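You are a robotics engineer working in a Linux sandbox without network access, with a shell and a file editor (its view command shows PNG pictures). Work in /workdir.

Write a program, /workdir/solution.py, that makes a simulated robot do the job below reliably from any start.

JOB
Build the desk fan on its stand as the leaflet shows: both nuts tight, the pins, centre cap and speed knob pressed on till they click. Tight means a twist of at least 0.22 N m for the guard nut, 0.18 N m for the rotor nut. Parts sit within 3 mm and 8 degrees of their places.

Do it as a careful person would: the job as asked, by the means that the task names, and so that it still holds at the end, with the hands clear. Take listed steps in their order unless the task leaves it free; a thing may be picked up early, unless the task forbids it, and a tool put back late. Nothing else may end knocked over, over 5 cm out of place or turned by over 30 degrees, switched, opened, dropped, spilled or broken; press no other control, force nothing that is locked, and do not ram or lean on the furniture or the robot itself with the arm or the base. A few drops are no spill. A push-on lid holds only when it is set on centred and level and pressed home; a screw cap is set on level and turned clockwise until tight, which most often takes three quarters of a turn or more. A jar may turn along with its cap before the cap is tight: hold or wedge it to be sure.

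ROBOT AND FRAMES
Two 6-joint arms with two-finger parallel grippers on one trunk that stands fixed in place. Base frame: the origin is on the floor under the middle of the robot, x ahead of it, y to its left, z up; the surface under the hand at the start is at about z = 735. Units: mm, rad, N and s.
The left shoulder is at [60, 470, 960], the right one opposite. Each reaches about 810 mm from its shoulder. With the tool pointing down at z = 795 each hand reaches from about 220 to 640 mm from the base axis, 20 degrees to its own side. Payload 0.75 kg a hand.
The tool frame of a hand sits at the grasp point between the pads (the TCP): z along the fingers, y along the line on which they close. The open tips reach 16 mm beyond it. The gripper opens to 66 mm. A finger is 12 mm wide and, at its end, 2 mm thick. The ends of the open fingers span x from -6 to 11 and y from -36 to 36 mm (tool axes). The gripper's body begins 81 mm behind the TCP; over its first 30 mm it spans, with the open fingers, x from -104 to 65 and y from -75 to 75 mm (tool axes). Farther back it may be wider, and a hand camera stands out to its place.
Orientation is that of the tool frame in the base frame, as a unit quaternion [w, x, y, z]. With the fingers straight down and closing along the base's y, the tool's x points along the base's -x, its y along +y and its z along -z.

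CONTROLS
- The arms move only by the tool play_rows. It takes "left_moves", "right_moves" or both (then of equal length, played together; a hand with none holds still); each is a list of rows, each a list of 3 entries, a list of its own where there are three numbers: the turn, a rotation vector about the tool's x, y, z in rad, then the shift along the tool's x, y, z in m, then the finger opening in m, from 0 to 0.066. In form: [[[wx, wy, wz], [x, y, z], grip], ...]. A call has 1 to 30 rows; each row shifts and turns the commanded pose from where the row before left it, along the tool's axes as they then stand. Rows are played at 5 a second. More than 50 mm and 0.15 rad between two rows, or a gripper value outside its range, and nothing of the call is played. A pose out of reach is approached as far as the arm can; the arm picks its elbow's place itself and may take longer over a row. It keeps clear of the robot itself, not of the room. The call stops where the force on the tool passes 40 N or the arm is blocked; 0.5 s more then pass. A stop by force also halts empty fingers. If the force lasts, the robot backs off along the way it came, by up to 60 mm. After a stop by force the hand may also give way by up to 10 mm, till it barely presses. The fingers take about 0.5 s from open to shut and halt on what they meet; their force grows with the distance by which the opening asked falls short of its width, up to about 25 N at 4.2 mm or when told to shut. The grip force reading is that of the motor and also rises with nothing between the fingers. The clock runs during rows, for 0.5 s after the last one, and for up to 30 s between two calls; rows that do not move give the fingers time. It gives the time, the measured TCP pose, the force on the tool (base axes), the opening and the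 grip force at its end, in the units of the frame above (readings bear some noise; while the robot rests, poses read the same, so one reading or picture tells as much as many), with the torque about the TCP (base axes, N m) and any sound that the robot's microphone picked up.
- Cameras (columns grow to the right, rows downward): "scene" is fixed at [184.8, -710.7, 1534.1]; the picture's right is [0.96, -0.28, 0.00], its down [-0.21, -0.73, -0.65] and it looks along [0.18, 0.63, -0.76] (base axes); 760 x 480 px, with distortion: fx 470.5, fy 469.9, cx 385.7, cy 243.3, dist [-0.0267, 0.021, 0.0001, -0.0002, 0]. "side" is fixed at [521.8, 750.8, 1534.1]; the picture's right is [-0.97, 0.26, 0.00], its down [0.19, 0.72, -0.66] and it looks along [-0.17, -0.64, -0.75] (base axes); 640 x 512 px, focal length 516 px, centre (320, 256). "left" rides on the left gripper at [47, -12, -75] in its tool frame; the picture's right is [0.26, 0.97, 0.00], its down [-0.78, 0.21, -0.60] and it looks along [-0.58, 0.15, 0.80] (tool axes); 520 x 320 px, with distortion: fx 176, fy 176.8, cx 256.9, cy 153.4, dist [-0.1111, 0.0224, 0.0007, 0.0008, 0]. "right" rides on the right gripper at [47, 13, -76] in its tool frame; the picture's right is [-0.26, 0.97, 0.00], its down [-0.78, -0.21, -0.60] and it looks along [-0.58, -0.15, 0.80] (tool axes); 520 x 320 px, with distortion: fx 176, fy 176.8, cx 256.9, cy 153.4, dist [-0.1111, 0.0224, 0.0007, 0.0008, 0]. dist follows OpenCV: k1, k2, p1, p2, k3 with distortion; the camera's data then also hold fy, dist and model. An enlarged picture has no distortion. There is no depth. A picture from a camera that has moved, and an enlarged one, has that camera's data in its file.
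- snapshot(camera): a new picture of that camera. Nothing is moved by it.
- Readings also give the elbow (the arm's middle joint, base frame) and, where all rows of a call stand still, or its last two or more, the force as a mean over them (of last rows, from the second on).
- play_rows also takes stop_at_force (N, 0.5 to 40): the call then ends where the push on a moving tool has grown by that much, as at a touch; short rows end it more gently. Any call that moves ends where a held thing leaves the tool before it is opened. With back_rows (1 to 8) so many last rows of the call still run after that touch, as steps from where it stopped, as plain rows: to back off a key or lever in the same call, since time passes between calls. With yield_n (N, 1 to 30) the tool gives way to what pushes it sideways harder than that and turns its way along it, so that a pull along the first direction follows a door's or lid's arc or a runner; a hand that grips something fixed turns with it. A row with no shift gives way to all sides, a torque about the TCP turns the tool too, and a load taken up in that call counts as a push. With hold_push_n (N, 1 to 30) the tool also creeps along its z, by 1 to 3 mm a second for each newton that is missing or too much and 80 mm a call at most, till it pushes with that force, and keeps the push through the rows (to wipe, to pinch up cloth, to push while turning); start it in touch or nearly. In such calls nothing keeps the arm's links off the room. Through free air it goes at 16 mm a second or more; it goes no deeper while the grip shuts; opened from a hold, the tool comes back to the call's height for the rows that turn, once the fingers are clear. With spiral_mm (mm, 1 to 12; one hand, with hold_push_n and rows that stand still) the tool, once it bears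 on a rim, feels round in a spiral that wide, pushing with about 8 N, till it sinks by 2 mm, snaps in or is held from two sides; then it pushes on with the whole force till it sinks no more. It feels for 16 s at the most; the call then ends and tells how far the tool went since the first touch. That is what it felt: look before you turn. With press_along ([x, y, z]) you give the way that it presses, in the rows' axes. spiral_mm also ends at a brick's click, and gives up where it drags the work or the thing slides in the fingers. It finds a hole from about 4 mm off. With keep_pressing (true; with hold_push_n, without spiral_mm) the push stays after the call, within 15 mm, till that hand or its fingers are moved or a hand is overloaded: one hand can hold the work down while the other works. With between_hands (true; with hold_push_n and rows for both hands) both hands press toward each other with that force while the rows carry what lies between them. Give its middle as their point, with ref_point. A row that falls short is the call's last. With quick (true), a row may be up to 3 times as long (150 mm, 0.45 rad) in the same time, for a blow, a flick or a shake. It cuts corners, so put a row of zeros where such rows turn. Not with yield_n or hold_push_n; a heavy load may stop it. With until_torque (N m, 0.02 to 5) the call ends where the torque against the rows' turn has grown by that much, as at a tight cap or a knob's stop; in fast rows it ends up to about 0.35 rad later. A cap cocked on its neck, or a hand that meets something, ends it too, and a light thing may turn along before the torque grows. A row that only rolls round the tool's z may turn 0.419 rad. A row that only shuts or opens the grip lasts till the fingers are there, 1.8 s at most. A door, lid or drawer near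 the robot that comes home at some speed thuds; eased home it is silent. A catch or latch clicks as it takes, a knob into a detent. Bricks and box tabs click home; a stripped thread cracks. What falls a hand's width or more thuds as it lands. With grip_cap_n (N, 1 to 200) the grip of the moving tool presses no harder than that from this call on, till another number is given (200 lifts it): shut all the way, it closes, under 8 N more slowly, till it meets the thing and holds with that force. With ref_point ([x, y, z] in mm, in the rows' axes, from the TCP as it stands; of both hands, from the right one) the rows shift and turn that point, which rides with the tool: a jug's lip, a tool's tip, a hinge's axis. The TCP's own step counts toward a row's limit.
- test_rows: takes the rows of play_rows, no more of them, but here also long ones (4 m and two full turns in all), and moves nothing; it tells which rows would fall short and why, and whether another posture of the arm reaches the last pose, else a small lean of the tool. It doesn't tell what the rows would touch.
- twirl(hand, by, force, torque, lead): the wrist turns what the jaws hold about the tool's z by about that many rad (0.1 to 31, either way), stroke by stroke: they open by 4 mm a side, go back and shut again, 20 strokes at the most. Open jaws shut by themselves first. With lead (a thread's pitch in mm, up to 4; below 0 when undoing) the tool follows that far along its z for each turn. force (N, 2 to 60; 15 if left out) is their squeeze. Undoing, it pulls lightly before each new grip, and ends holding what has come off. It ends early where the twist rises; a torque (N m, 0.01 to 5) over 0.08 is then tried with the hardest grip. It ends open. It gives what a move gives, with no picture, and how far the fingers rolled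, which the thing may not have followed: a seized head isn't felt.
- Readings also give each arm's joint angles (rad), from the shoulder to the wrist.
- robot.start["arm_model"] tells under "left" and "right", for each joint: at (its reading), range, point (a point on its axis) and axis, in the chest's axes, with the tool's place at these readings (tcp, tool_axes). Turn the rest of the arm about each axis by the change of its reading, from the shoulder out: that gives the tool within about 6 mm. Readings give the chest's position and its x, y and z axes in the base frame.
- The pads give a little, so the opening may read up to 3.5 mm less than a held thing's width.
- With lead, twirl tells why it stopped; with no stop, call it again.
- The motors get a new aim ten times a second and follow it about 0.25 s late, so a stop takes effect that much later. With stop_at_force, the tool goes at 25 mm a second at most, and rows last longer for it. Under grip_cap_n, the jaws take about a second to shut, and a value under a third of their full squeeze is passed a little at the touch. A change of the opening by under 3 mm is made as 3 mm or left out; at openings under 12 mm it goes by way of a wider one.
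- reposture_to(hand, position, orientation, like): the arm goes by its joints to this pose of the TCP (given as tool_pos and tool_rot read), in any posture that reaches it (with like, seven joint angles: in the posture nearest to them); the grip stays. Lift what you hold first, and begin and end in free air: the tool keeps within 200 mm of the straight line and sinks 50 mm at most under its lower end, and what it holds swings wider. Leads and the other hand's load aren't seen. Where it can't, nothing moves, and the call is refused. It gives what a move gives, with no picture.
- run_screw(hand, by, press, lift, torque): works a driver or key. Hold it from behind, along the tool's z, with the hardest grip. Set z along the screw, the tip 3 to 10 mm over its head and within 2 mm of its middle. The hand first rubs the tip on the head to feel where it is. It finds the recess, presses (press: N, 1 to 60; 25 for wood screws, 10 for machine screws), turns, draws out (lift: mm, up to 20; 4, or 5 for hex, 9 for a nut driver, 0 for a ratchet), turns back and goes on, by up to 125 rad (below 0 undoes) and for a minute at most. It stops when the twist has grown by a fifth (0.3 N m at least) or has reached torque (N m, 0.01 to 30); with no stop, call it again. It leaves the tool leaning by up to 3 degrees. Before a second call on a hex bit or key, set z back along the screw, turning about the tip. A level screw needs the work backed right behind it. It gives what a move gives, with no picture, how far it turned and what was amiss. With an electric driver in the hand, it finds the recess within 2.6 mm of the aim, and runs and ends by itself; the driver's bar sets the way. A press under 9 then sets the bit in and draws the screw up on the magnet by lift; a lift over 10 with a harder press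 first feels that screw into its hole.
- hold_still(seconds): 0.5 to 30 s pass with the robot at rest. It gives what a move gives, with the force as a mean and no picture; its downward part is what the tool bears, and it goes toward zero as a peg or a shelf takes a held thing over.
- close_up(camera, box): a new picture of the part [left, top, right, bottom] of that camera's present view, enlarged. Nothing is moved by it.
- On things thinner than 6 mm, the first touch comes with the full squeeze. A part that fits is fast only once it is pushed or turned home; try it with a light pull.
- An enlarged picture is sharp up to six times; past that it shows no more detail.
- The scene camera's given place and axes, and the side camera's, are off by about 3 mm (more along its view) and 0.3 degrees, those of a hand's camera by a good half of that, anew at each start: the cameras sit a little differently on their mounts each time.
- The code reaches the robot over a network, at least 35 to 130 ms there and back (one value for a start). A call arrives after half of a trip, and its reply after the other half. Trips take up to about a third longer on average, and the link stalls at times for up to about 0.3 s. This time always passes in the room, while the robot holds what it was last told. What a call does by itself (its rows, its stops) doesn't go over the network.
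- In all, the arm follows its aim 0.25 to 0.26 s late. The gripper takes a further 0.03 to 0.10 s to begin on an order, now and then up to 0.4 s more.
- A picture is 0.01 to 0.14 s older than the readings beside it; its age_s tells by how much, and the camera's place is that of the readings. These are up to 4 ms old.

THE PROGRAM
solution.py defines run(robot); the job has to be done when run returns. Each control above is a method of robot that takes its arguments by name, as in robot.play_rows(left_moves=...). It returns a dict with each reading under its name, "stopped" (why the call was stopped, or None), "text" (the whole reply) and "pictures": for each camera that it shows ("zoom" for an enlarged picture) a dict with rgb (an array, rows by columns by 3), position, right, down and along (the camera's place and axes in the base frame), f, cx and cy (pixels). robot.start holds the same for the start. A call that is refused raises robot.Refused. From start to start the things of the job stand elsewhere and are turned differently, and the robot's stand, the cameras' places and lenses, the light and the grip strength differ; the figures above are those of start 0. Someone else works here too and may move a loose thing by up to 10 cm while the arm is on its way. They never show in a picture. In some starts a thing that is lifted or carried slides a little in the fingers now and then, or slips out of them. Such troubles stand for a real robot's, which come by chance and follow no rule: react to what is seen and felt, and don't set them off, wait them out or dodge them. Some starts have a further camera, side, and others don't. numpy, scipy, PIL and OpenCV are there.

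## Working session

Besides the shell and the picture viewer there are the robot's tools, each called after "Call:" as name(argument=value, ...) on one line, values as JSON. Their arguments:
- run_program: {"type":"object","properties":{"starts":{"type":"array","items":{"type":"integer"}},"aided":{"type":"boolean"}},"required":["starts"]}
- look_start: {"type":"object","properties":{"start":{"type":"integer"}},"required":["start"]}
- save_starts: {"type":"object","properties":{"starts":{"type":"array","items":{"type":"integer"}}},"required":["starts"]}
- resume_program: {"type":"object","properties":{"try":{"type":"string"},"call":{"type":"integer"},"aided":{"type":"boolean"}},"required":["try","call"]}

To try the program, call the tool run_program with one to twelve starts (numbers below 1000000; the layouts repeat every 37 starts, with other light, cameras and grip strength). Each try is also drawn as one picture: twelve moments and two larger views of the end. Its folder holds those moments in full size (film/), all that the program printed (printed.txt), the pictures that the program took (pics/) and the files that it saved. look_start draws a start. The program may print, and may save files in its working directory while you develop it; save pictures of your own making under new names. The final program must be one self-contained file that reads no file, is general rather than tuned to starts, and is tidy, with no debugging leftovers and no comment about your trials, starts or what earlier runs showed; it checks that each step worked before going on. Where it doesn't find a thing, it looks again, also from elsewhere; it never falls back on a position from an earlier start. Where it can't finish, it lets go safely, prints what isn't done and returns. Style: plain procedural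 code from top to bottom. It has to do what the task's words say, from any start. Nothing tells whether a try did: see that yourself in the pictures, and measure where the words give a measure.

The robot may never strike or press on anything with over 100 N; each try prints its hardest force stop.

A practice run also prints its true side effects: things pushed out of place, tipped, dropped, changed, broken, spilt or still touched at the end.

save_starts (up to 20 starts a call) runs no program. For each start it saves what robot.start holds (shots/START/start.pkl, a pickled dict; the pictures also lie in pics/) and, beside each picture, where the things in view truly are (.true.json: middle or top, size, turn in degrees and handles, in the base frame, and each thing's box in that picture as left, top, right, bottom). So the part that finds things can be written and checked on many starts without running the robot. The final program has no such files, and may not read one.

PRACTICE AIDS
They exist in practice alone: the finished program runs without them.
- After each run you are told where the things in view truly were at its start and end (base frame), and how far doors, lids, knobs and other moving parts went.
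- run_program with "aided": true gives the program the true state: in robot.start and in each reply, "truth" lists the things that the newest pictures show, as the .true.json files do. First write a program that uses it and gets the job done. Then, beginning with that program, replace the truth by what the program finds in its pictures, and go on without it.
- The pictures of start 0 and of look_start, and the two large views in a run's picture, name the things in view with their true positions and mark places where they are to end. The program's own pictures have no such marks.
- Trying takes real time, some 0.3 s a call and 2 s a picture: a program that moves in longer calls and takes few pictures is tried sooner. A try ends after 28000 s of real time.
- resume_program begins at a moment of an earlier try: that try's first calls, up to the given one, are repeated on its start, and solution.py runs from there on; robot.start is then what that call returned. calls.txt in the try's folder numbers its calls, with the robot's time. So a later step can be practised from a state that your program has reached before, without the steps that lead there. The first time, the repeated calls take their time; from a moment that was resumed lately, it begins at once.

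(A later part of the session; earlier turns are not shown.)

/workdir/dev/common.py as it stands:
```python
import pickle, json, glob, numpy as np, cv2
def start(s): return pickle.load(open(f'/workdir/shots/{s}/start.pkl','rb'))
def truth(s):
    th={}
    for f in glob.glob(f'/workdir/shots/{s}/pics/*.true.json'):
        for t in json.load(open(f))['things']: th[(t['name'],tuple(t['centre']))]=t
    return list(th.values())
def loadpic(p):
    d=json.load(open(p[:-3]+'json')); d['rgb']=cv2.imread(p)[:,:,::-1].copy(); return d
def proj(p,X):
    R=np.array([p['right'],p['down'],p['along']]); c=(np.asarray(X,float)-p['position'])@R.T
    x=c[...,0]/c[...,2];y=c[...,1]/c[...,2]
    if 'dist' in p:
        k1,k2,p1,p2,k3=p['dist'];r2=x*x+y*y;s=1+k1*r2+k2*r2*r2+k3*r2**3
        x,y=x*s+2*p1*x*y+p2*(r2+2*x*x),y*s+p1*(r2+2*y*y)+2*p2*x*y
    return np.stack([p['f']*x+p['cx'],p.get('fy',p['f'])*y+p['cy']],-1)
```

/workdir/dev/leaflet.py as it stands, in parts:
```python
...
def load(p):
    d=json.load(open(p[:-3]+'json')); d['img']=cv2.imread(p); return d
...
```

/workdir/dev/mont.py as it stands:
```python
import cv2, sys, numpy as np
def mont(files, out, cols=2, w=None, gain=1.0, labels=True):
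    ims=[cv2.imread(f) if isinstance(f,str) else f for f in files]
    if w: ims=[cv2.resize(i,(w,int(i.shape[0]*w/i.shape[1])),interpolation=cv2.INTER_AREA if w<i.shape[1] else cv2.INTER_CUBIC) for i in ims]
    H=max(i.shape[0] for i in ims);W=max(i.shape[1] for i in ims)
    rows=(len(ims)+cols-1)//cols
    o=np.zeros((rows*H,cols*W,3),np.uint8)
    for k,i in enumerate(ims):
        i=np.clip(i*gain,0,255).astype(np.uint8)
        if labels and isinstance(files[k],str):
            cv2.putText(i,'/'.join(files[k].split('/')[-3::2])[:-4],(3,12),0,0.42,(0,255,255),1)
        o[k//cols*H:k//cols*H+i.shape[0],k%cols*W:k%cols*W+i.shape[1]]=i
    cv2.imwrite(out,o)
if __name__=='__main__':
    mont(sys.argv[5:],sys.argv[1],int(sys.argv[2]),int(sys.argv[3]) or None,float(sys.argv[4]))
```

View /workdir/view/a.png

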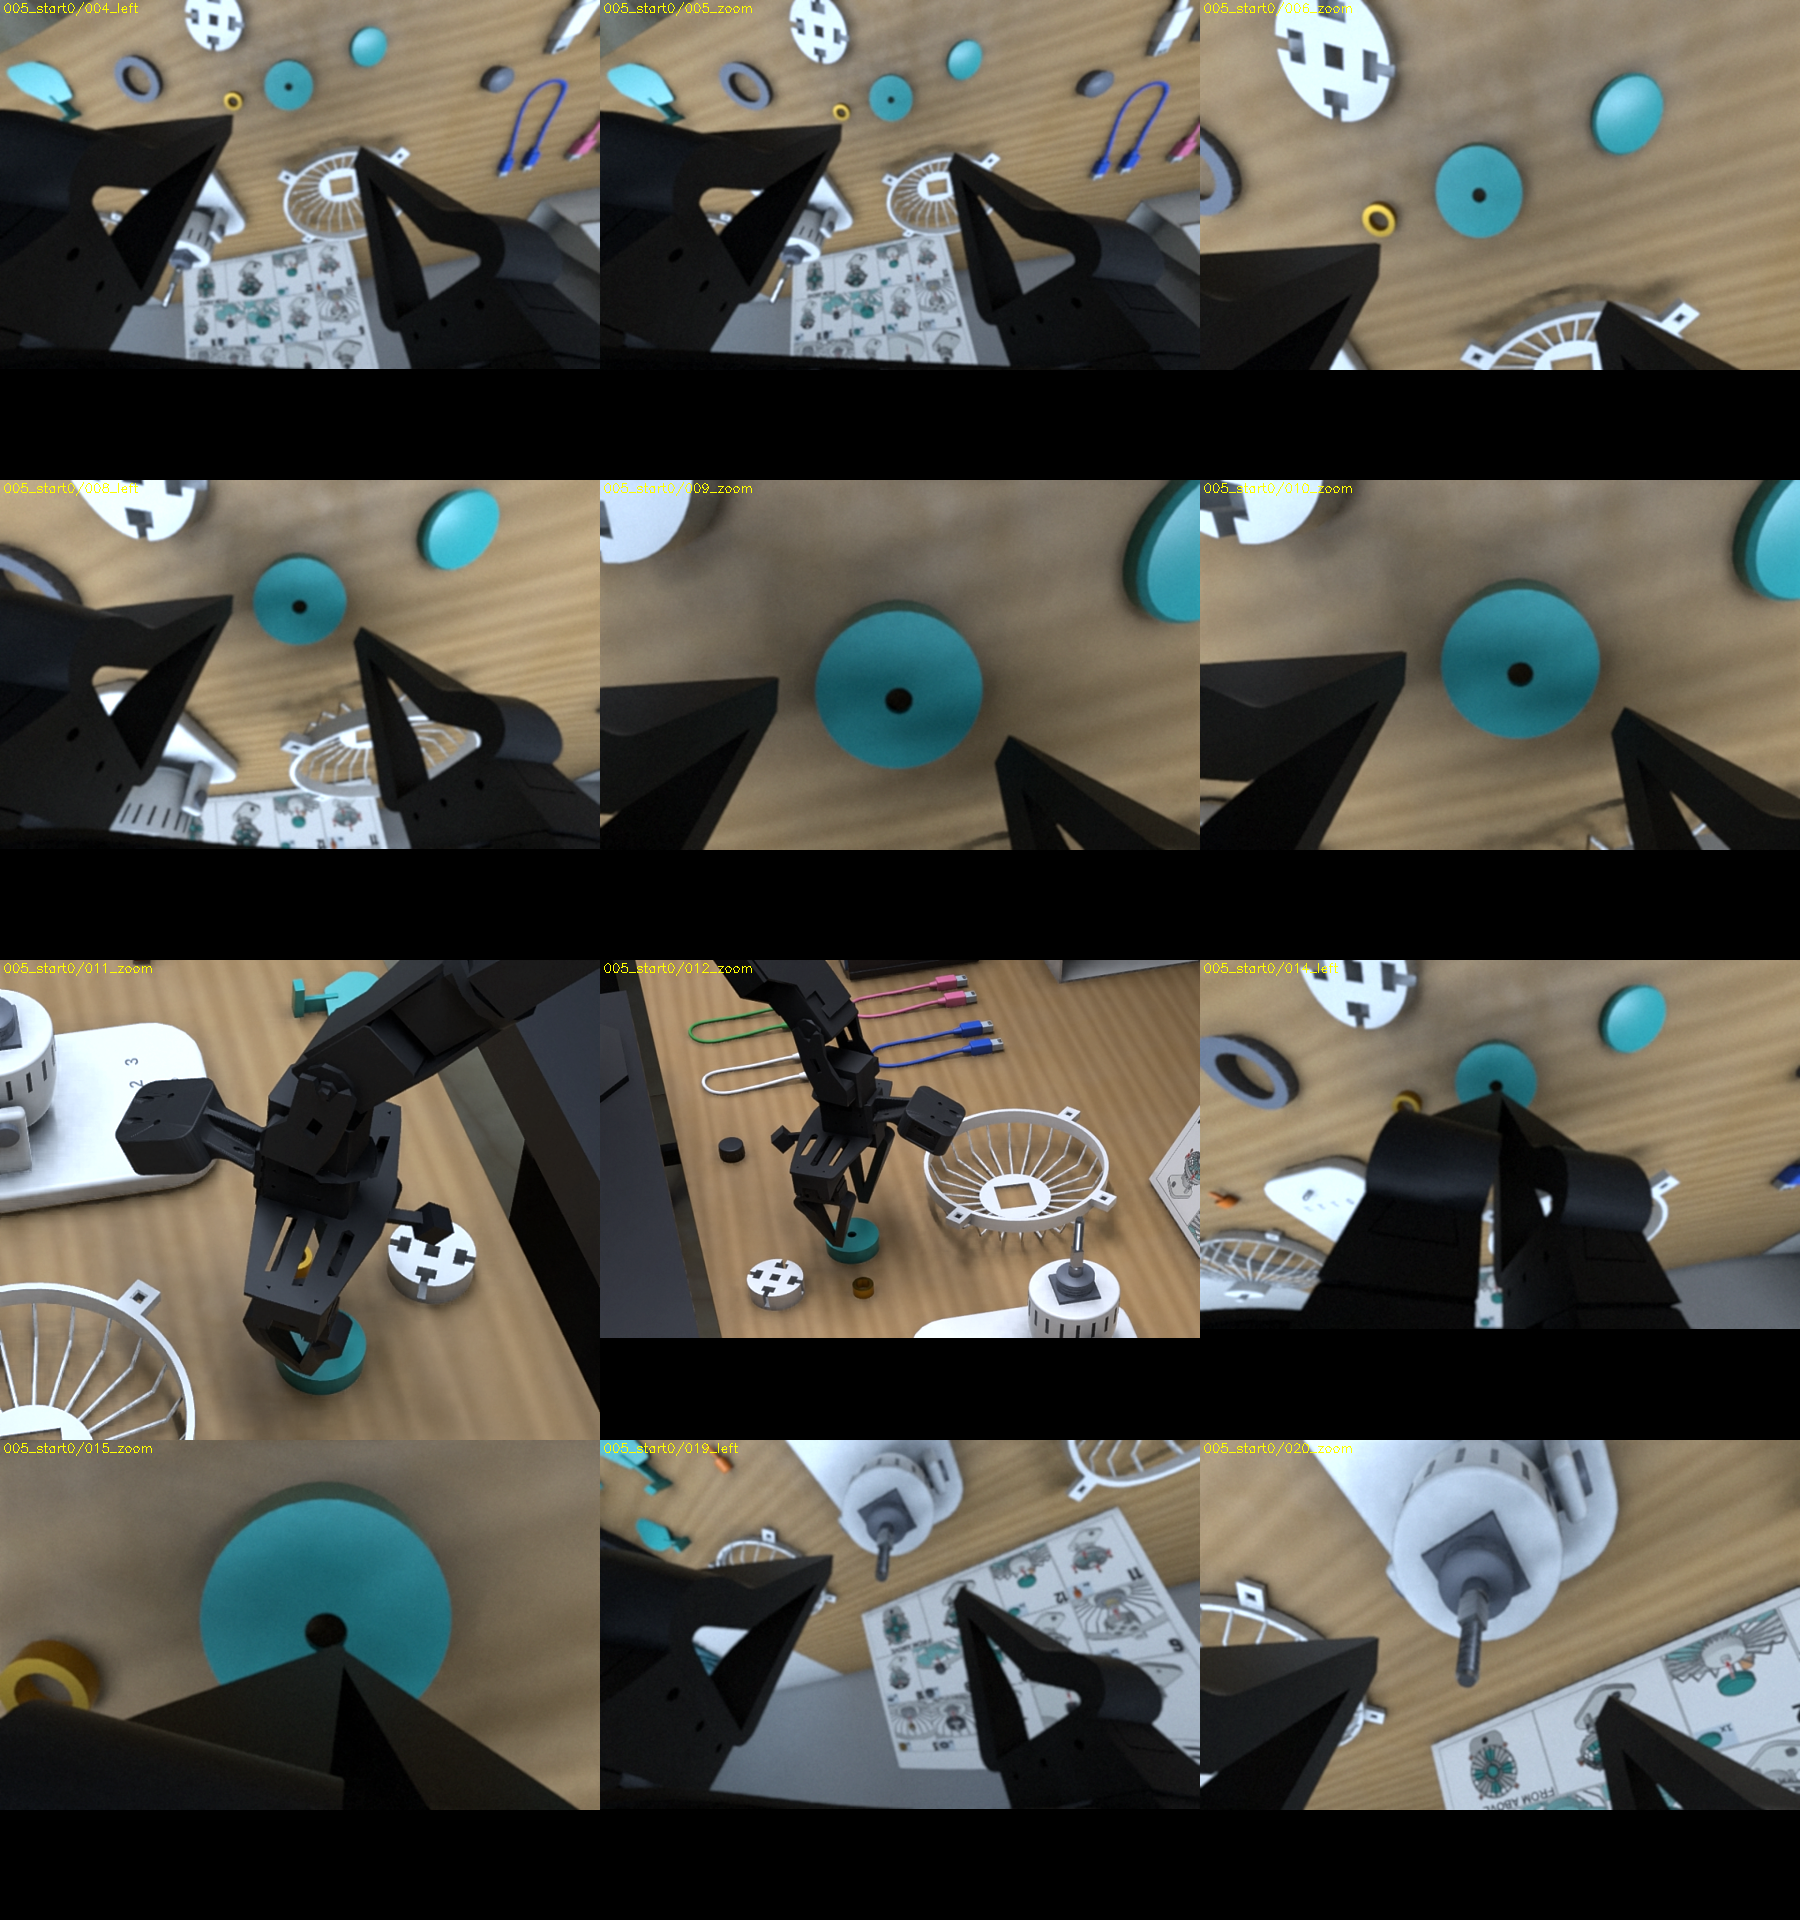

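```bash
cd /workdir; cat > dev/kin0.py <<'EOF'
import numpy as np, time, pickle, cv2
from scipy.spatial.transform import Rotation as Ro
np.set_printoptions(precision=2,suppress=True,linewidth=200)
SG={'left':-1,'right':1}; SH={'left':np.array([60,470,960.]),'right':np.array([60,-470,960.])}
L1,L2,L3,A0=305.94,300.,200.,np.arctan2(60,300)
LO=np.array([-3.05,-1.81,0.25,-3.05,-1.83,-3.05]);HI=np.array([3.05,1.22,3.1,3.05,2.19,3.05])
def Rz(a): c,s=np.cos(a),np.sin(a); return np.array([[c,-s,0],[s,c,0],[0,0,1]])
def Ry(a): c,s=np.cos(a),np.sin(a); return np.array([[c,0,s],[0,1,0],[-s,0,c]])
def fk(h,q):
    s=SG[h];B=Rz(s*q[0]);F=B@Ry(q[1]+q[2]);R=F@Rz(s*q[3])@Ry(q[4])@Rz(s*q[5])
    T=np.eye(4);T[:3,:3]=R;T[:3,3]=SH[h]+L1*(B@Ry(q[1]+A0))[:,2]+L2*F[:,2]+L3*R[:,2];return T
def ik(h,T):
    s=SG[h];w=T[:3,3]-L3*T[:3,2]-SH[h];d=np.linalg.norm(w);c=(d*d-L1*L1-L2*L2)/(2*L1*L2)
    if abs(c)>1: return None
    e=np.arccos(c);az=np.arctan2(w[1],w[0]);up=np.arctan2(np.hypot(w[0],w[1]),w[2])-np.arctan2(L2*np.sin(e),L1+L2*c)
    M=(Rz(az)@Ry(up+e)).T@T[:3,:3]
    q=np.array([s*az,up-A0,e+A0,s*np.arctan2(M[1,2],M[0,2]),np.arccos(M[2,2]),s*np.arctan2(M[2,1],-M[2,0])])
    return q if (q>LO).all() and (q<HI).all() else None
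def pose(r,h):
    q=r[h+'_tool_rot']; T=np.eye(4); T[:3,:3]=Ro.from_quat([q[1],q[2],q[3],q[0]]).as_matrix(); T[:3,3]=r[h+'_tool_pos']; return T
def joints(r,h): return np.delete(np.array(r[h+'_joint angles']),2)
def down(p,yaw=0,tilt=0):
    T=np.eye(4); T[:3,:3]=Ro.from_euler('ZY',[yaw,180-tilt],degrees=True).as_matrix(); T[:3,3]=p; return T
def row(A,B,g):
    D=np.linalg.inv(A)@B
    return [list(Ro.from_matrix(D[:3,:3]).as_rotvec()),list(D[:3,3]/1000),g]
def line(A,B,step=30,rot=0.12):
    w=Ro.from_matrix(A[:3,:3].T@B[:3,:3]).as_rotvec();d=B[:3,3]-A[:3,3]
    n=int(max(1,np.ceil(np.linalg.norm(d)/step),np.ceil(np.linalg.norm(w)/rot)));out=[]
    for i in range(1,n+1):
        T=np.eye(4);T[:3,:3]=A[:3,:3]@Ro.from_rotvec(w*i/n).as_matrix();T[:3,3]=A[:3,3]+d*i/n;out.append(T)
    return out
def jline(h,A,B):
    a,b=ik(h,A),ik(h,B);n=1
    while True:
        P=[A]+[fk(h,a+(b-a)*i/n) for i in range(1,n)]+[B]
        rr=[row(P[i],P[i+1],0) for i in range(n)]
        if max(np.linalg.norm(r[0]) for r in rr)<0.14 and max(np.linalg.norm(r[1]) for r in rr)<0.04: return P[1:]
        n+=1
def proj(p,X):
    R=np.array([p['right'],p['down'],p['along']]); c=(np.asarray(X,float)-p['position'])@R.T
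    x=c[...,0]/c[...,2];y=c[...,1]/c[...,2]
    if 'dist' in p:
        k1,k2,p1,p2,k3=p['dist'];r2=x*x+y*y;s=1+k1*r2+k2*r2*r2+k3*r2**3
        x,y=x*s+2*p1*x*y+p2*(r2+2*x*x),y*s+p1*(r2+2*y*y)+2*p2*x*y
    return np.stack([p['f']*x+p['cx'],p.get('fy',p['f'])*y+p['cy']],-1)
EOF
cat dev/kin0.py > solution.py; cat >> solution.py <<'EOF'
def run(robot):
    r=robot.start; TR=r['truth']
    C={h:pose(r,h) for h in SG}; last={}
    for h in SG: print(fk(h,joints(r,h))-C[h])
    data=[]
    def play(h,P,g=0.066):
        P=[C[h]]+P+[P[-1]];rr=[row(P[i],P[i+1],g) for i in range(len(P)-1)]
        for i in range(0,len(rr),30): r=robot.play_rows(**{h+'_moves':rr[i:i+30]})
        C[h]=P[-1].copy();last[h]=r
        if r['stopped']: print(r['stopped'])
    def zoom(cam,pic,c,size,margin):
        X=np.array([[x,y,z] for x in (-1,1) for y in (-1,1) for z in (-1,1)])*np.array(size)/2+c
        uv=proj(pic,X);H,W=pic['rgb'].shape[:2];a=np.clip(uv.min(0)-margin,0,[W,H]);b=np.clip(uv.max(0)+margin,0,[W,H])
        m=(a+b)/2;hw=np.maximum((b-a)/2,np.array([W,H])/12);m=np.clip(m,hw,[W,H]-hw)
        return robot.close_up(camera=cam,box=[int(v) for v in (*(m-hw),*(m+hw))])['pictures']['zoom']
    park={'left':down([200,620,1000],40),'right':down([200,-620,1000],-40)}
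    for h in SG: play(h,jline(h,C[h],park[h]))
    for cam in ('scene','side'):
        pic=robot.snapshot(camera=cam)['pictures'][cam]
        for t in TR: data.append(dict(cam=cam,t=t,pic=zoom(cam,pic,np.array(t['centre']),t['size'],0)))
    seen=set()
    for t in TR+[dict(name='centre cap',centre=[310,322,740],size=[40,40,12]),dict(name='speed knob',centre=[255,400,742],size=[28,28,16])]:
        if t['name'] in seen and t['name'] not in('fan blade',): continue
        seen.add(t['name']); c=np.array(t['centre'],float); h='left' if c[1]>0 else 'right'
        az=np.degrees(np.arctan2(*(c-SH[h])[1::-1])); big=t['size'][0]>100
        for dy,tilt in ((-80,-10),(0,-25),(80,-10),(0,20),(150,-20)):
            T=down(c+[0,0,t['size'][2]/2+(75 if big else 55)],az+dy,tilt)
            if big: T[:3,3]-=T[:3,0]*30
            U=T.copy();U[2,3]=max(U[2,3],950)
            if ik(h,T) is None or ik(h,U) is None: continue
            V=C[h].copy();V[2,3]=max(V[2,3],950)
            play(h,line(C[h],V)+jline(h,V,U)+line(U,T))
            pic=robot.snapshot(camera=h)['pictures'][h]
            data.append(dict(cam=h,t=t,pic=zoom(h,pic,c,t['size'],8),full=pic,q=joints(last[h],h),T=pose(last[h],h),C=C[h]))
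        V=C[h].copy();V[2,3]=max(V[2,3],950)
        play(h,line(C[h],V)+jline(h,V,park[h]))
    pickle.dump(data,open('views.pkl','wb'))
EOF
python3 - <<'EOF'
import sys; sys.path.insert(0,'/workdir/dev')
from common import *
p=loadpic('/workdir/runs/003_start0/pics/017_zoom.png')
R=np.array([p['right'],p['down'],p['along']])
for u,v,z in ((220,68,747),(466,203,752)):
    d=np.array([(u-p['cx'])/p['f'],(v-p['cy'])/p['f'],1])@R; print(p['position']+d*(z-p['position'][2])/d[2])
EOF
```

```text
[327.5129972  333.75605976 747.        ]
[250.09380347 422.56200007 752.        ]
```

```bash
cd /workdir; sed -i 's/\[310,322,740\]/[327,334,741]/; s/\[255,400,742\]/[250,422,743]/' solution.py
```

```text
(no output)
```

Call:
run_program(starts=[0], aided=true)

```text
start 0: the program ran to its end; ended at 501 s after 278 calls; force stops 0; side effects: none; picture: runs/006_start0/film.png
truly, at the start (base frame, mm): fan stand middle [450.0, 25.0, 818.0], turned -94.0 degrees; rear guard middle [512.0, 266.0, 757.0], turned -5.0 degrees; brass spacer middle [333.0, 172.0, 740.0], turned -119.0 degrees; rotor hub middle [255.0, 195.0, 744.0], turned -121.0 degrees; fan blade middle [299.0, -197.0, 748.0], turned 170.0 degrees; fan blade middle [242.0, -32.0, 748.0], turned 174.0 degrees; fan blade middle [267.0, -298.0, 748.0], turned 94.0 degrees; fan blade middle [345.0, -300.0, 748.0], turned -135.0 degrees; hub cover middle [338.0, 239.0, 742.0], turned 80.0 degrees; front guard middle [502.0, -240.0, 768.0], turned 81.0 degrees; guard nut middle [270.0, 80.0, 741.0], turned -67.0 degrees; rotor nut middle [401.0, 478.0, 745.0], turned -86.0 degrees; guard pin middle [356.0, -120.0, 742.0], turned -12.0 degrees; guard pin middle [294.0, -439.0, 742.0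], turned -80.0 degrees; guard pin middle [223.0, -367.0, 742.0], turned -114.0 degrees; guard pin middle [453.0, -434.0, 742.0], turned -142.0 degrees
truly, at the end (base frame, mm): fan stand middle [450.0, 25.0, 818.0], turned -94.0 degrees; rear guard middle [512.0, 266.0, 757.0], turned -5.0 degrees; brass spacer middle [333.0, 172.0, 740.0], turned -119.0 degrees; rotor hub middle [255.0, 195.0, 744.0], turned -121.0 degrees; fan blade middle [299.0, -197.0, 748.0], turned 170.0 degrees; fan blade middle [242.0, -32.0, 748.0], turned 174.0 degrees; fan blade middle [267.0, -298.0, 748.0], turned 94.0 degrees; fan blade middle [345.0, -300.0, 748.0], turned -135.0 degrees; hub cover middle [338.0, 239.0, 742.0], turned 80.0 degrees; front guard middle [502.0, -240.0, 768.0], turned 81.0 degrees; guard nut middle [270.0, 80.0, 741.0], turned -67.0 degrees; rotor nut middle [401.0, 478.0, 745.0], turned -86.0 degrees; guard pin middle [356.0, -120.0, 742.0], turned -12.0 degrees; guard pin middle [294.0, -439.0, 742.0], turned -80.0 degrees; guard pin middle [223.0, -367.0, 742.0], turned -114.0 degrees; guard pin middle [453.0, -434.0, 742.0], turned -142.0 degrees
[[ 0.    0.   -0.    0.25]
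 [ 0.   -0.    0.   -0.75]
 [ 0.    0.    0.   -0.61]
 [ 0.    0.    0.    0.  ]]
[[ 0.    0.   -0.    0.33]
 [ 0.    0.    0.    0.38]
 [ 0.    0.    0.    0.03]
 [ 0.    0.    0.    0.  ]]
```

```bash
cd /workdir; ls runs; ls runs/006_start0; cat runs/006_start0/printed.txt | tail
```

```text
002_start0
003_start0
004_start0
005_start0
006_start0
calls.txt
film
film.png
pics
printed.txt
solution.py
views.pkl
[[ 0.    0.   -0.    0.25]
 [ 0.   -0.    0.   -0.75]
 [ 0.    0.    0.   -0.61]
 [ 0.    0.    0.    0.  ]]
[[ 0.    0.   -0.    0.33]
 [ 0.    0.    0.    0.38]
 [ 0.    0.    0.    0.03]
 [ 0.    0.    0.    0.  ]]
```

```bash
cd /workdir; cat > dev/v.py <<'EOF'
import sys; sys.path.insert(0,'/workdir/dev')
from common import *
from mont import mont
D=pickle.load(open('runs/006_start0/views.pkl','rb'))
import collections
idx=collections.defaultdict(list)
for i,d in enumerate(D): idx[d['t']['name']].append((i,d['cam'][0:2]))
for k,v in idx.items(): print(k,v)
def im(i):
    a=D[i]['pic']['rgb'][:,:,::-1].copy();a=cv2.resize(a,(520,int(520*a.shape[0]/a.shape[1])))[:330];cv2.putText(a,str(i),(3,16),0,0.6,(0,255,255),1);return a
mont([im(int(i)) for i in sys.argv[1:]],'view/a.png',3,gain=1.2)
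EOF
python3 dev/v.py 32 33 34 35 36 37 38 39 40
```

```text
fan stand [(0, 'sc'), (16, 'si'), (32, 'le'), (33, 'le')]
rear guard [(1, 'sc'), (17, 'si'), (34, 'le'), (35, 'le'), (36, 'le'), (37, 'le')]
brass spacer [(2, 'sc'), (18, 'si'), (38, 'le'), (39, 'le'), (40, 'le'), (41, 'le'), (42, 'le')]
rotor hub [(3, 'sc'), (19, 'si'), (43, 'le'), (44, 'le'), (45, 'le'), (46, 'le'), (47, 'le')]
fan blade [(4, 'sc'), (5, 'sc'), (6, 'sc'), (7, 'sc'), (20, 'si'), (21, 'si'), (22, 'si'), (23, 'si'), (48, 'ri'), (49, 'ri'), (50, 'ri'), (51, 'ri'), (52, 'ri'), (53, 'ri'), (54, 'ri'), (55, 'ri'), (56, 'ri'), (57, 'ri'), (58, 'ri'), (59, 'ri'), (60, 'ri'), (61, 'ri'), (62, 'ri'), (63, 'ri'), (64, 'ri'), (65, 'ri'), (66, 'ri'), (67, 'ri')]
hub cover [(8, 'sc'), (24, 'si'), (68, 'le'), (69, 'le'), (70, 'le'), (71, 'le'), (72, 'le')]
front guard [(9, 'sc'), (25, 'si'), (73, 'ri'), (74, 'ri'), (75, 'ri'), (76, 'ri')]
guard nut [(10, 'sc'), (26, 'si'), (77, 'le'), (78, 'le'), (79, 'le'), (80, 'le'), (81, 'le')]
rotor nut [(11, 'sc'), (27, 'si'), (82, 'le'), (83, 'le'), (84, 'le'), (85, 'le'), (86, 'le')]
guard pin [(12, 'sc'), (13, 'sc'), (14, 'sc'), (15, 'sc'), (28, 'si'), (29, 'si'), (30, 'si'), (31, 'si'), (87, 'ri'), (88, 'ri'), (89, 'ri'), (90, 'ri'), (91, 'ri')]
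centre cap [(92, 'le'), (93, 'le'), (94, 'le'), (95, 'le'), (96, 'le')]
speed knob [(97, 'le'), (98, 'le'), (99, 'le'), (100, 'le'), (101, 'le')]
```

View /workdir/view/a.png

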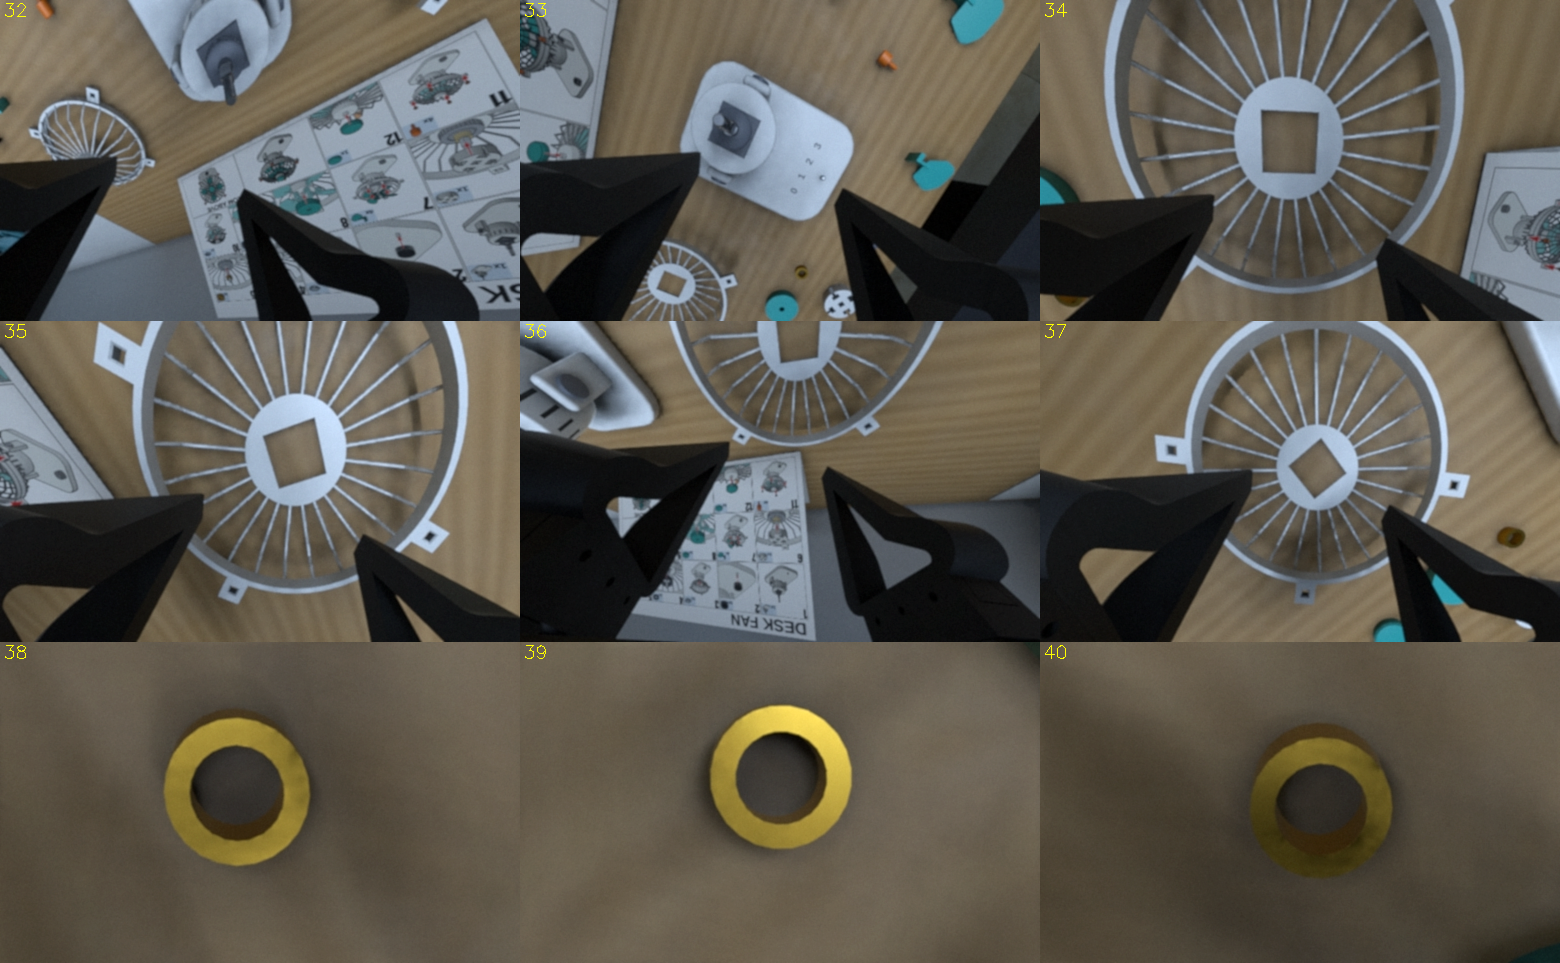

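```bash
cd /workdir; python3 dev/v.py 43 44 46 48 49 50 51 53 56 74 75 80 83 85 90 87 95 100 >/dev/null; python3 - <<'EOF'
import sys; sys.path.insert(0,'/workdir/dev')
from common import *
np.set_printoptions(precision=1,suppress=True)
A=loadpic('/workdir/runs/003_start0/pics/009_zoom.png');B=loadpic('/workdir/runs/003_start0/pics/014_zoom.png')
def ray(p,u,v):
    d=np.array([(u-p['cx'])/p['f'],(v-p['cy'])/p['f'],1])@np.array([p['right'],p['down'],p['along']]);return np.array(p['position']),d/np.linalg.norm(d)
def tri(a,b):
    M=np.zeros((3,3));v=np.zeros(3)
    for o,d in (ray(A,*a),ray(B,*b)):
        P=np.eye(3)-np.outer(d,d);M+=P;v+=P@o
    return np.linalg.solve(M,v)
for n,a,b in (('shaft top',(469,31),(186,46)),('sq top',(466,90),(196,110)),('collar top',(461,141),(202,160)),('motor top',(459,157),(208,190)),('post top',(201,317),(504,268)),('post bot',(201,334),(505,286)),('boss c',(407,143),(258,214)),('boss c2',(511,183),(160,158)),('0',(240,276),(458,349)),('3',(270,374),(434,239))):
    X=tri(a,b);print(n,X-[0,0,735],proj(A,X)-a)
EOF
```

```text
shaft top [484.8  23.8 167. ] [-3.3  0.6]
sq top [485.3  24.1 136.2] [-4.4  0.8]
collar top [485.3  23.2 109.8] [-2.7  0.5]
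motor top [485.7  26.8  97.7] [-4.4  0.8]
post top [373.8  31.5  29.6] [-3.7  0.2]
post bot [373.7  31.5  19.1] [-3.6  0.2]
boss c [468.9  42.9  96.2] [-2.7  0.4]
boss c2 [500.8   5.2  98.1] [-4.9  0.9]
0 [399.8  60.8  19.9] [-3.5  0.2]
3 [395.8  -0.9  20. ] [-3.3  0.3]
```

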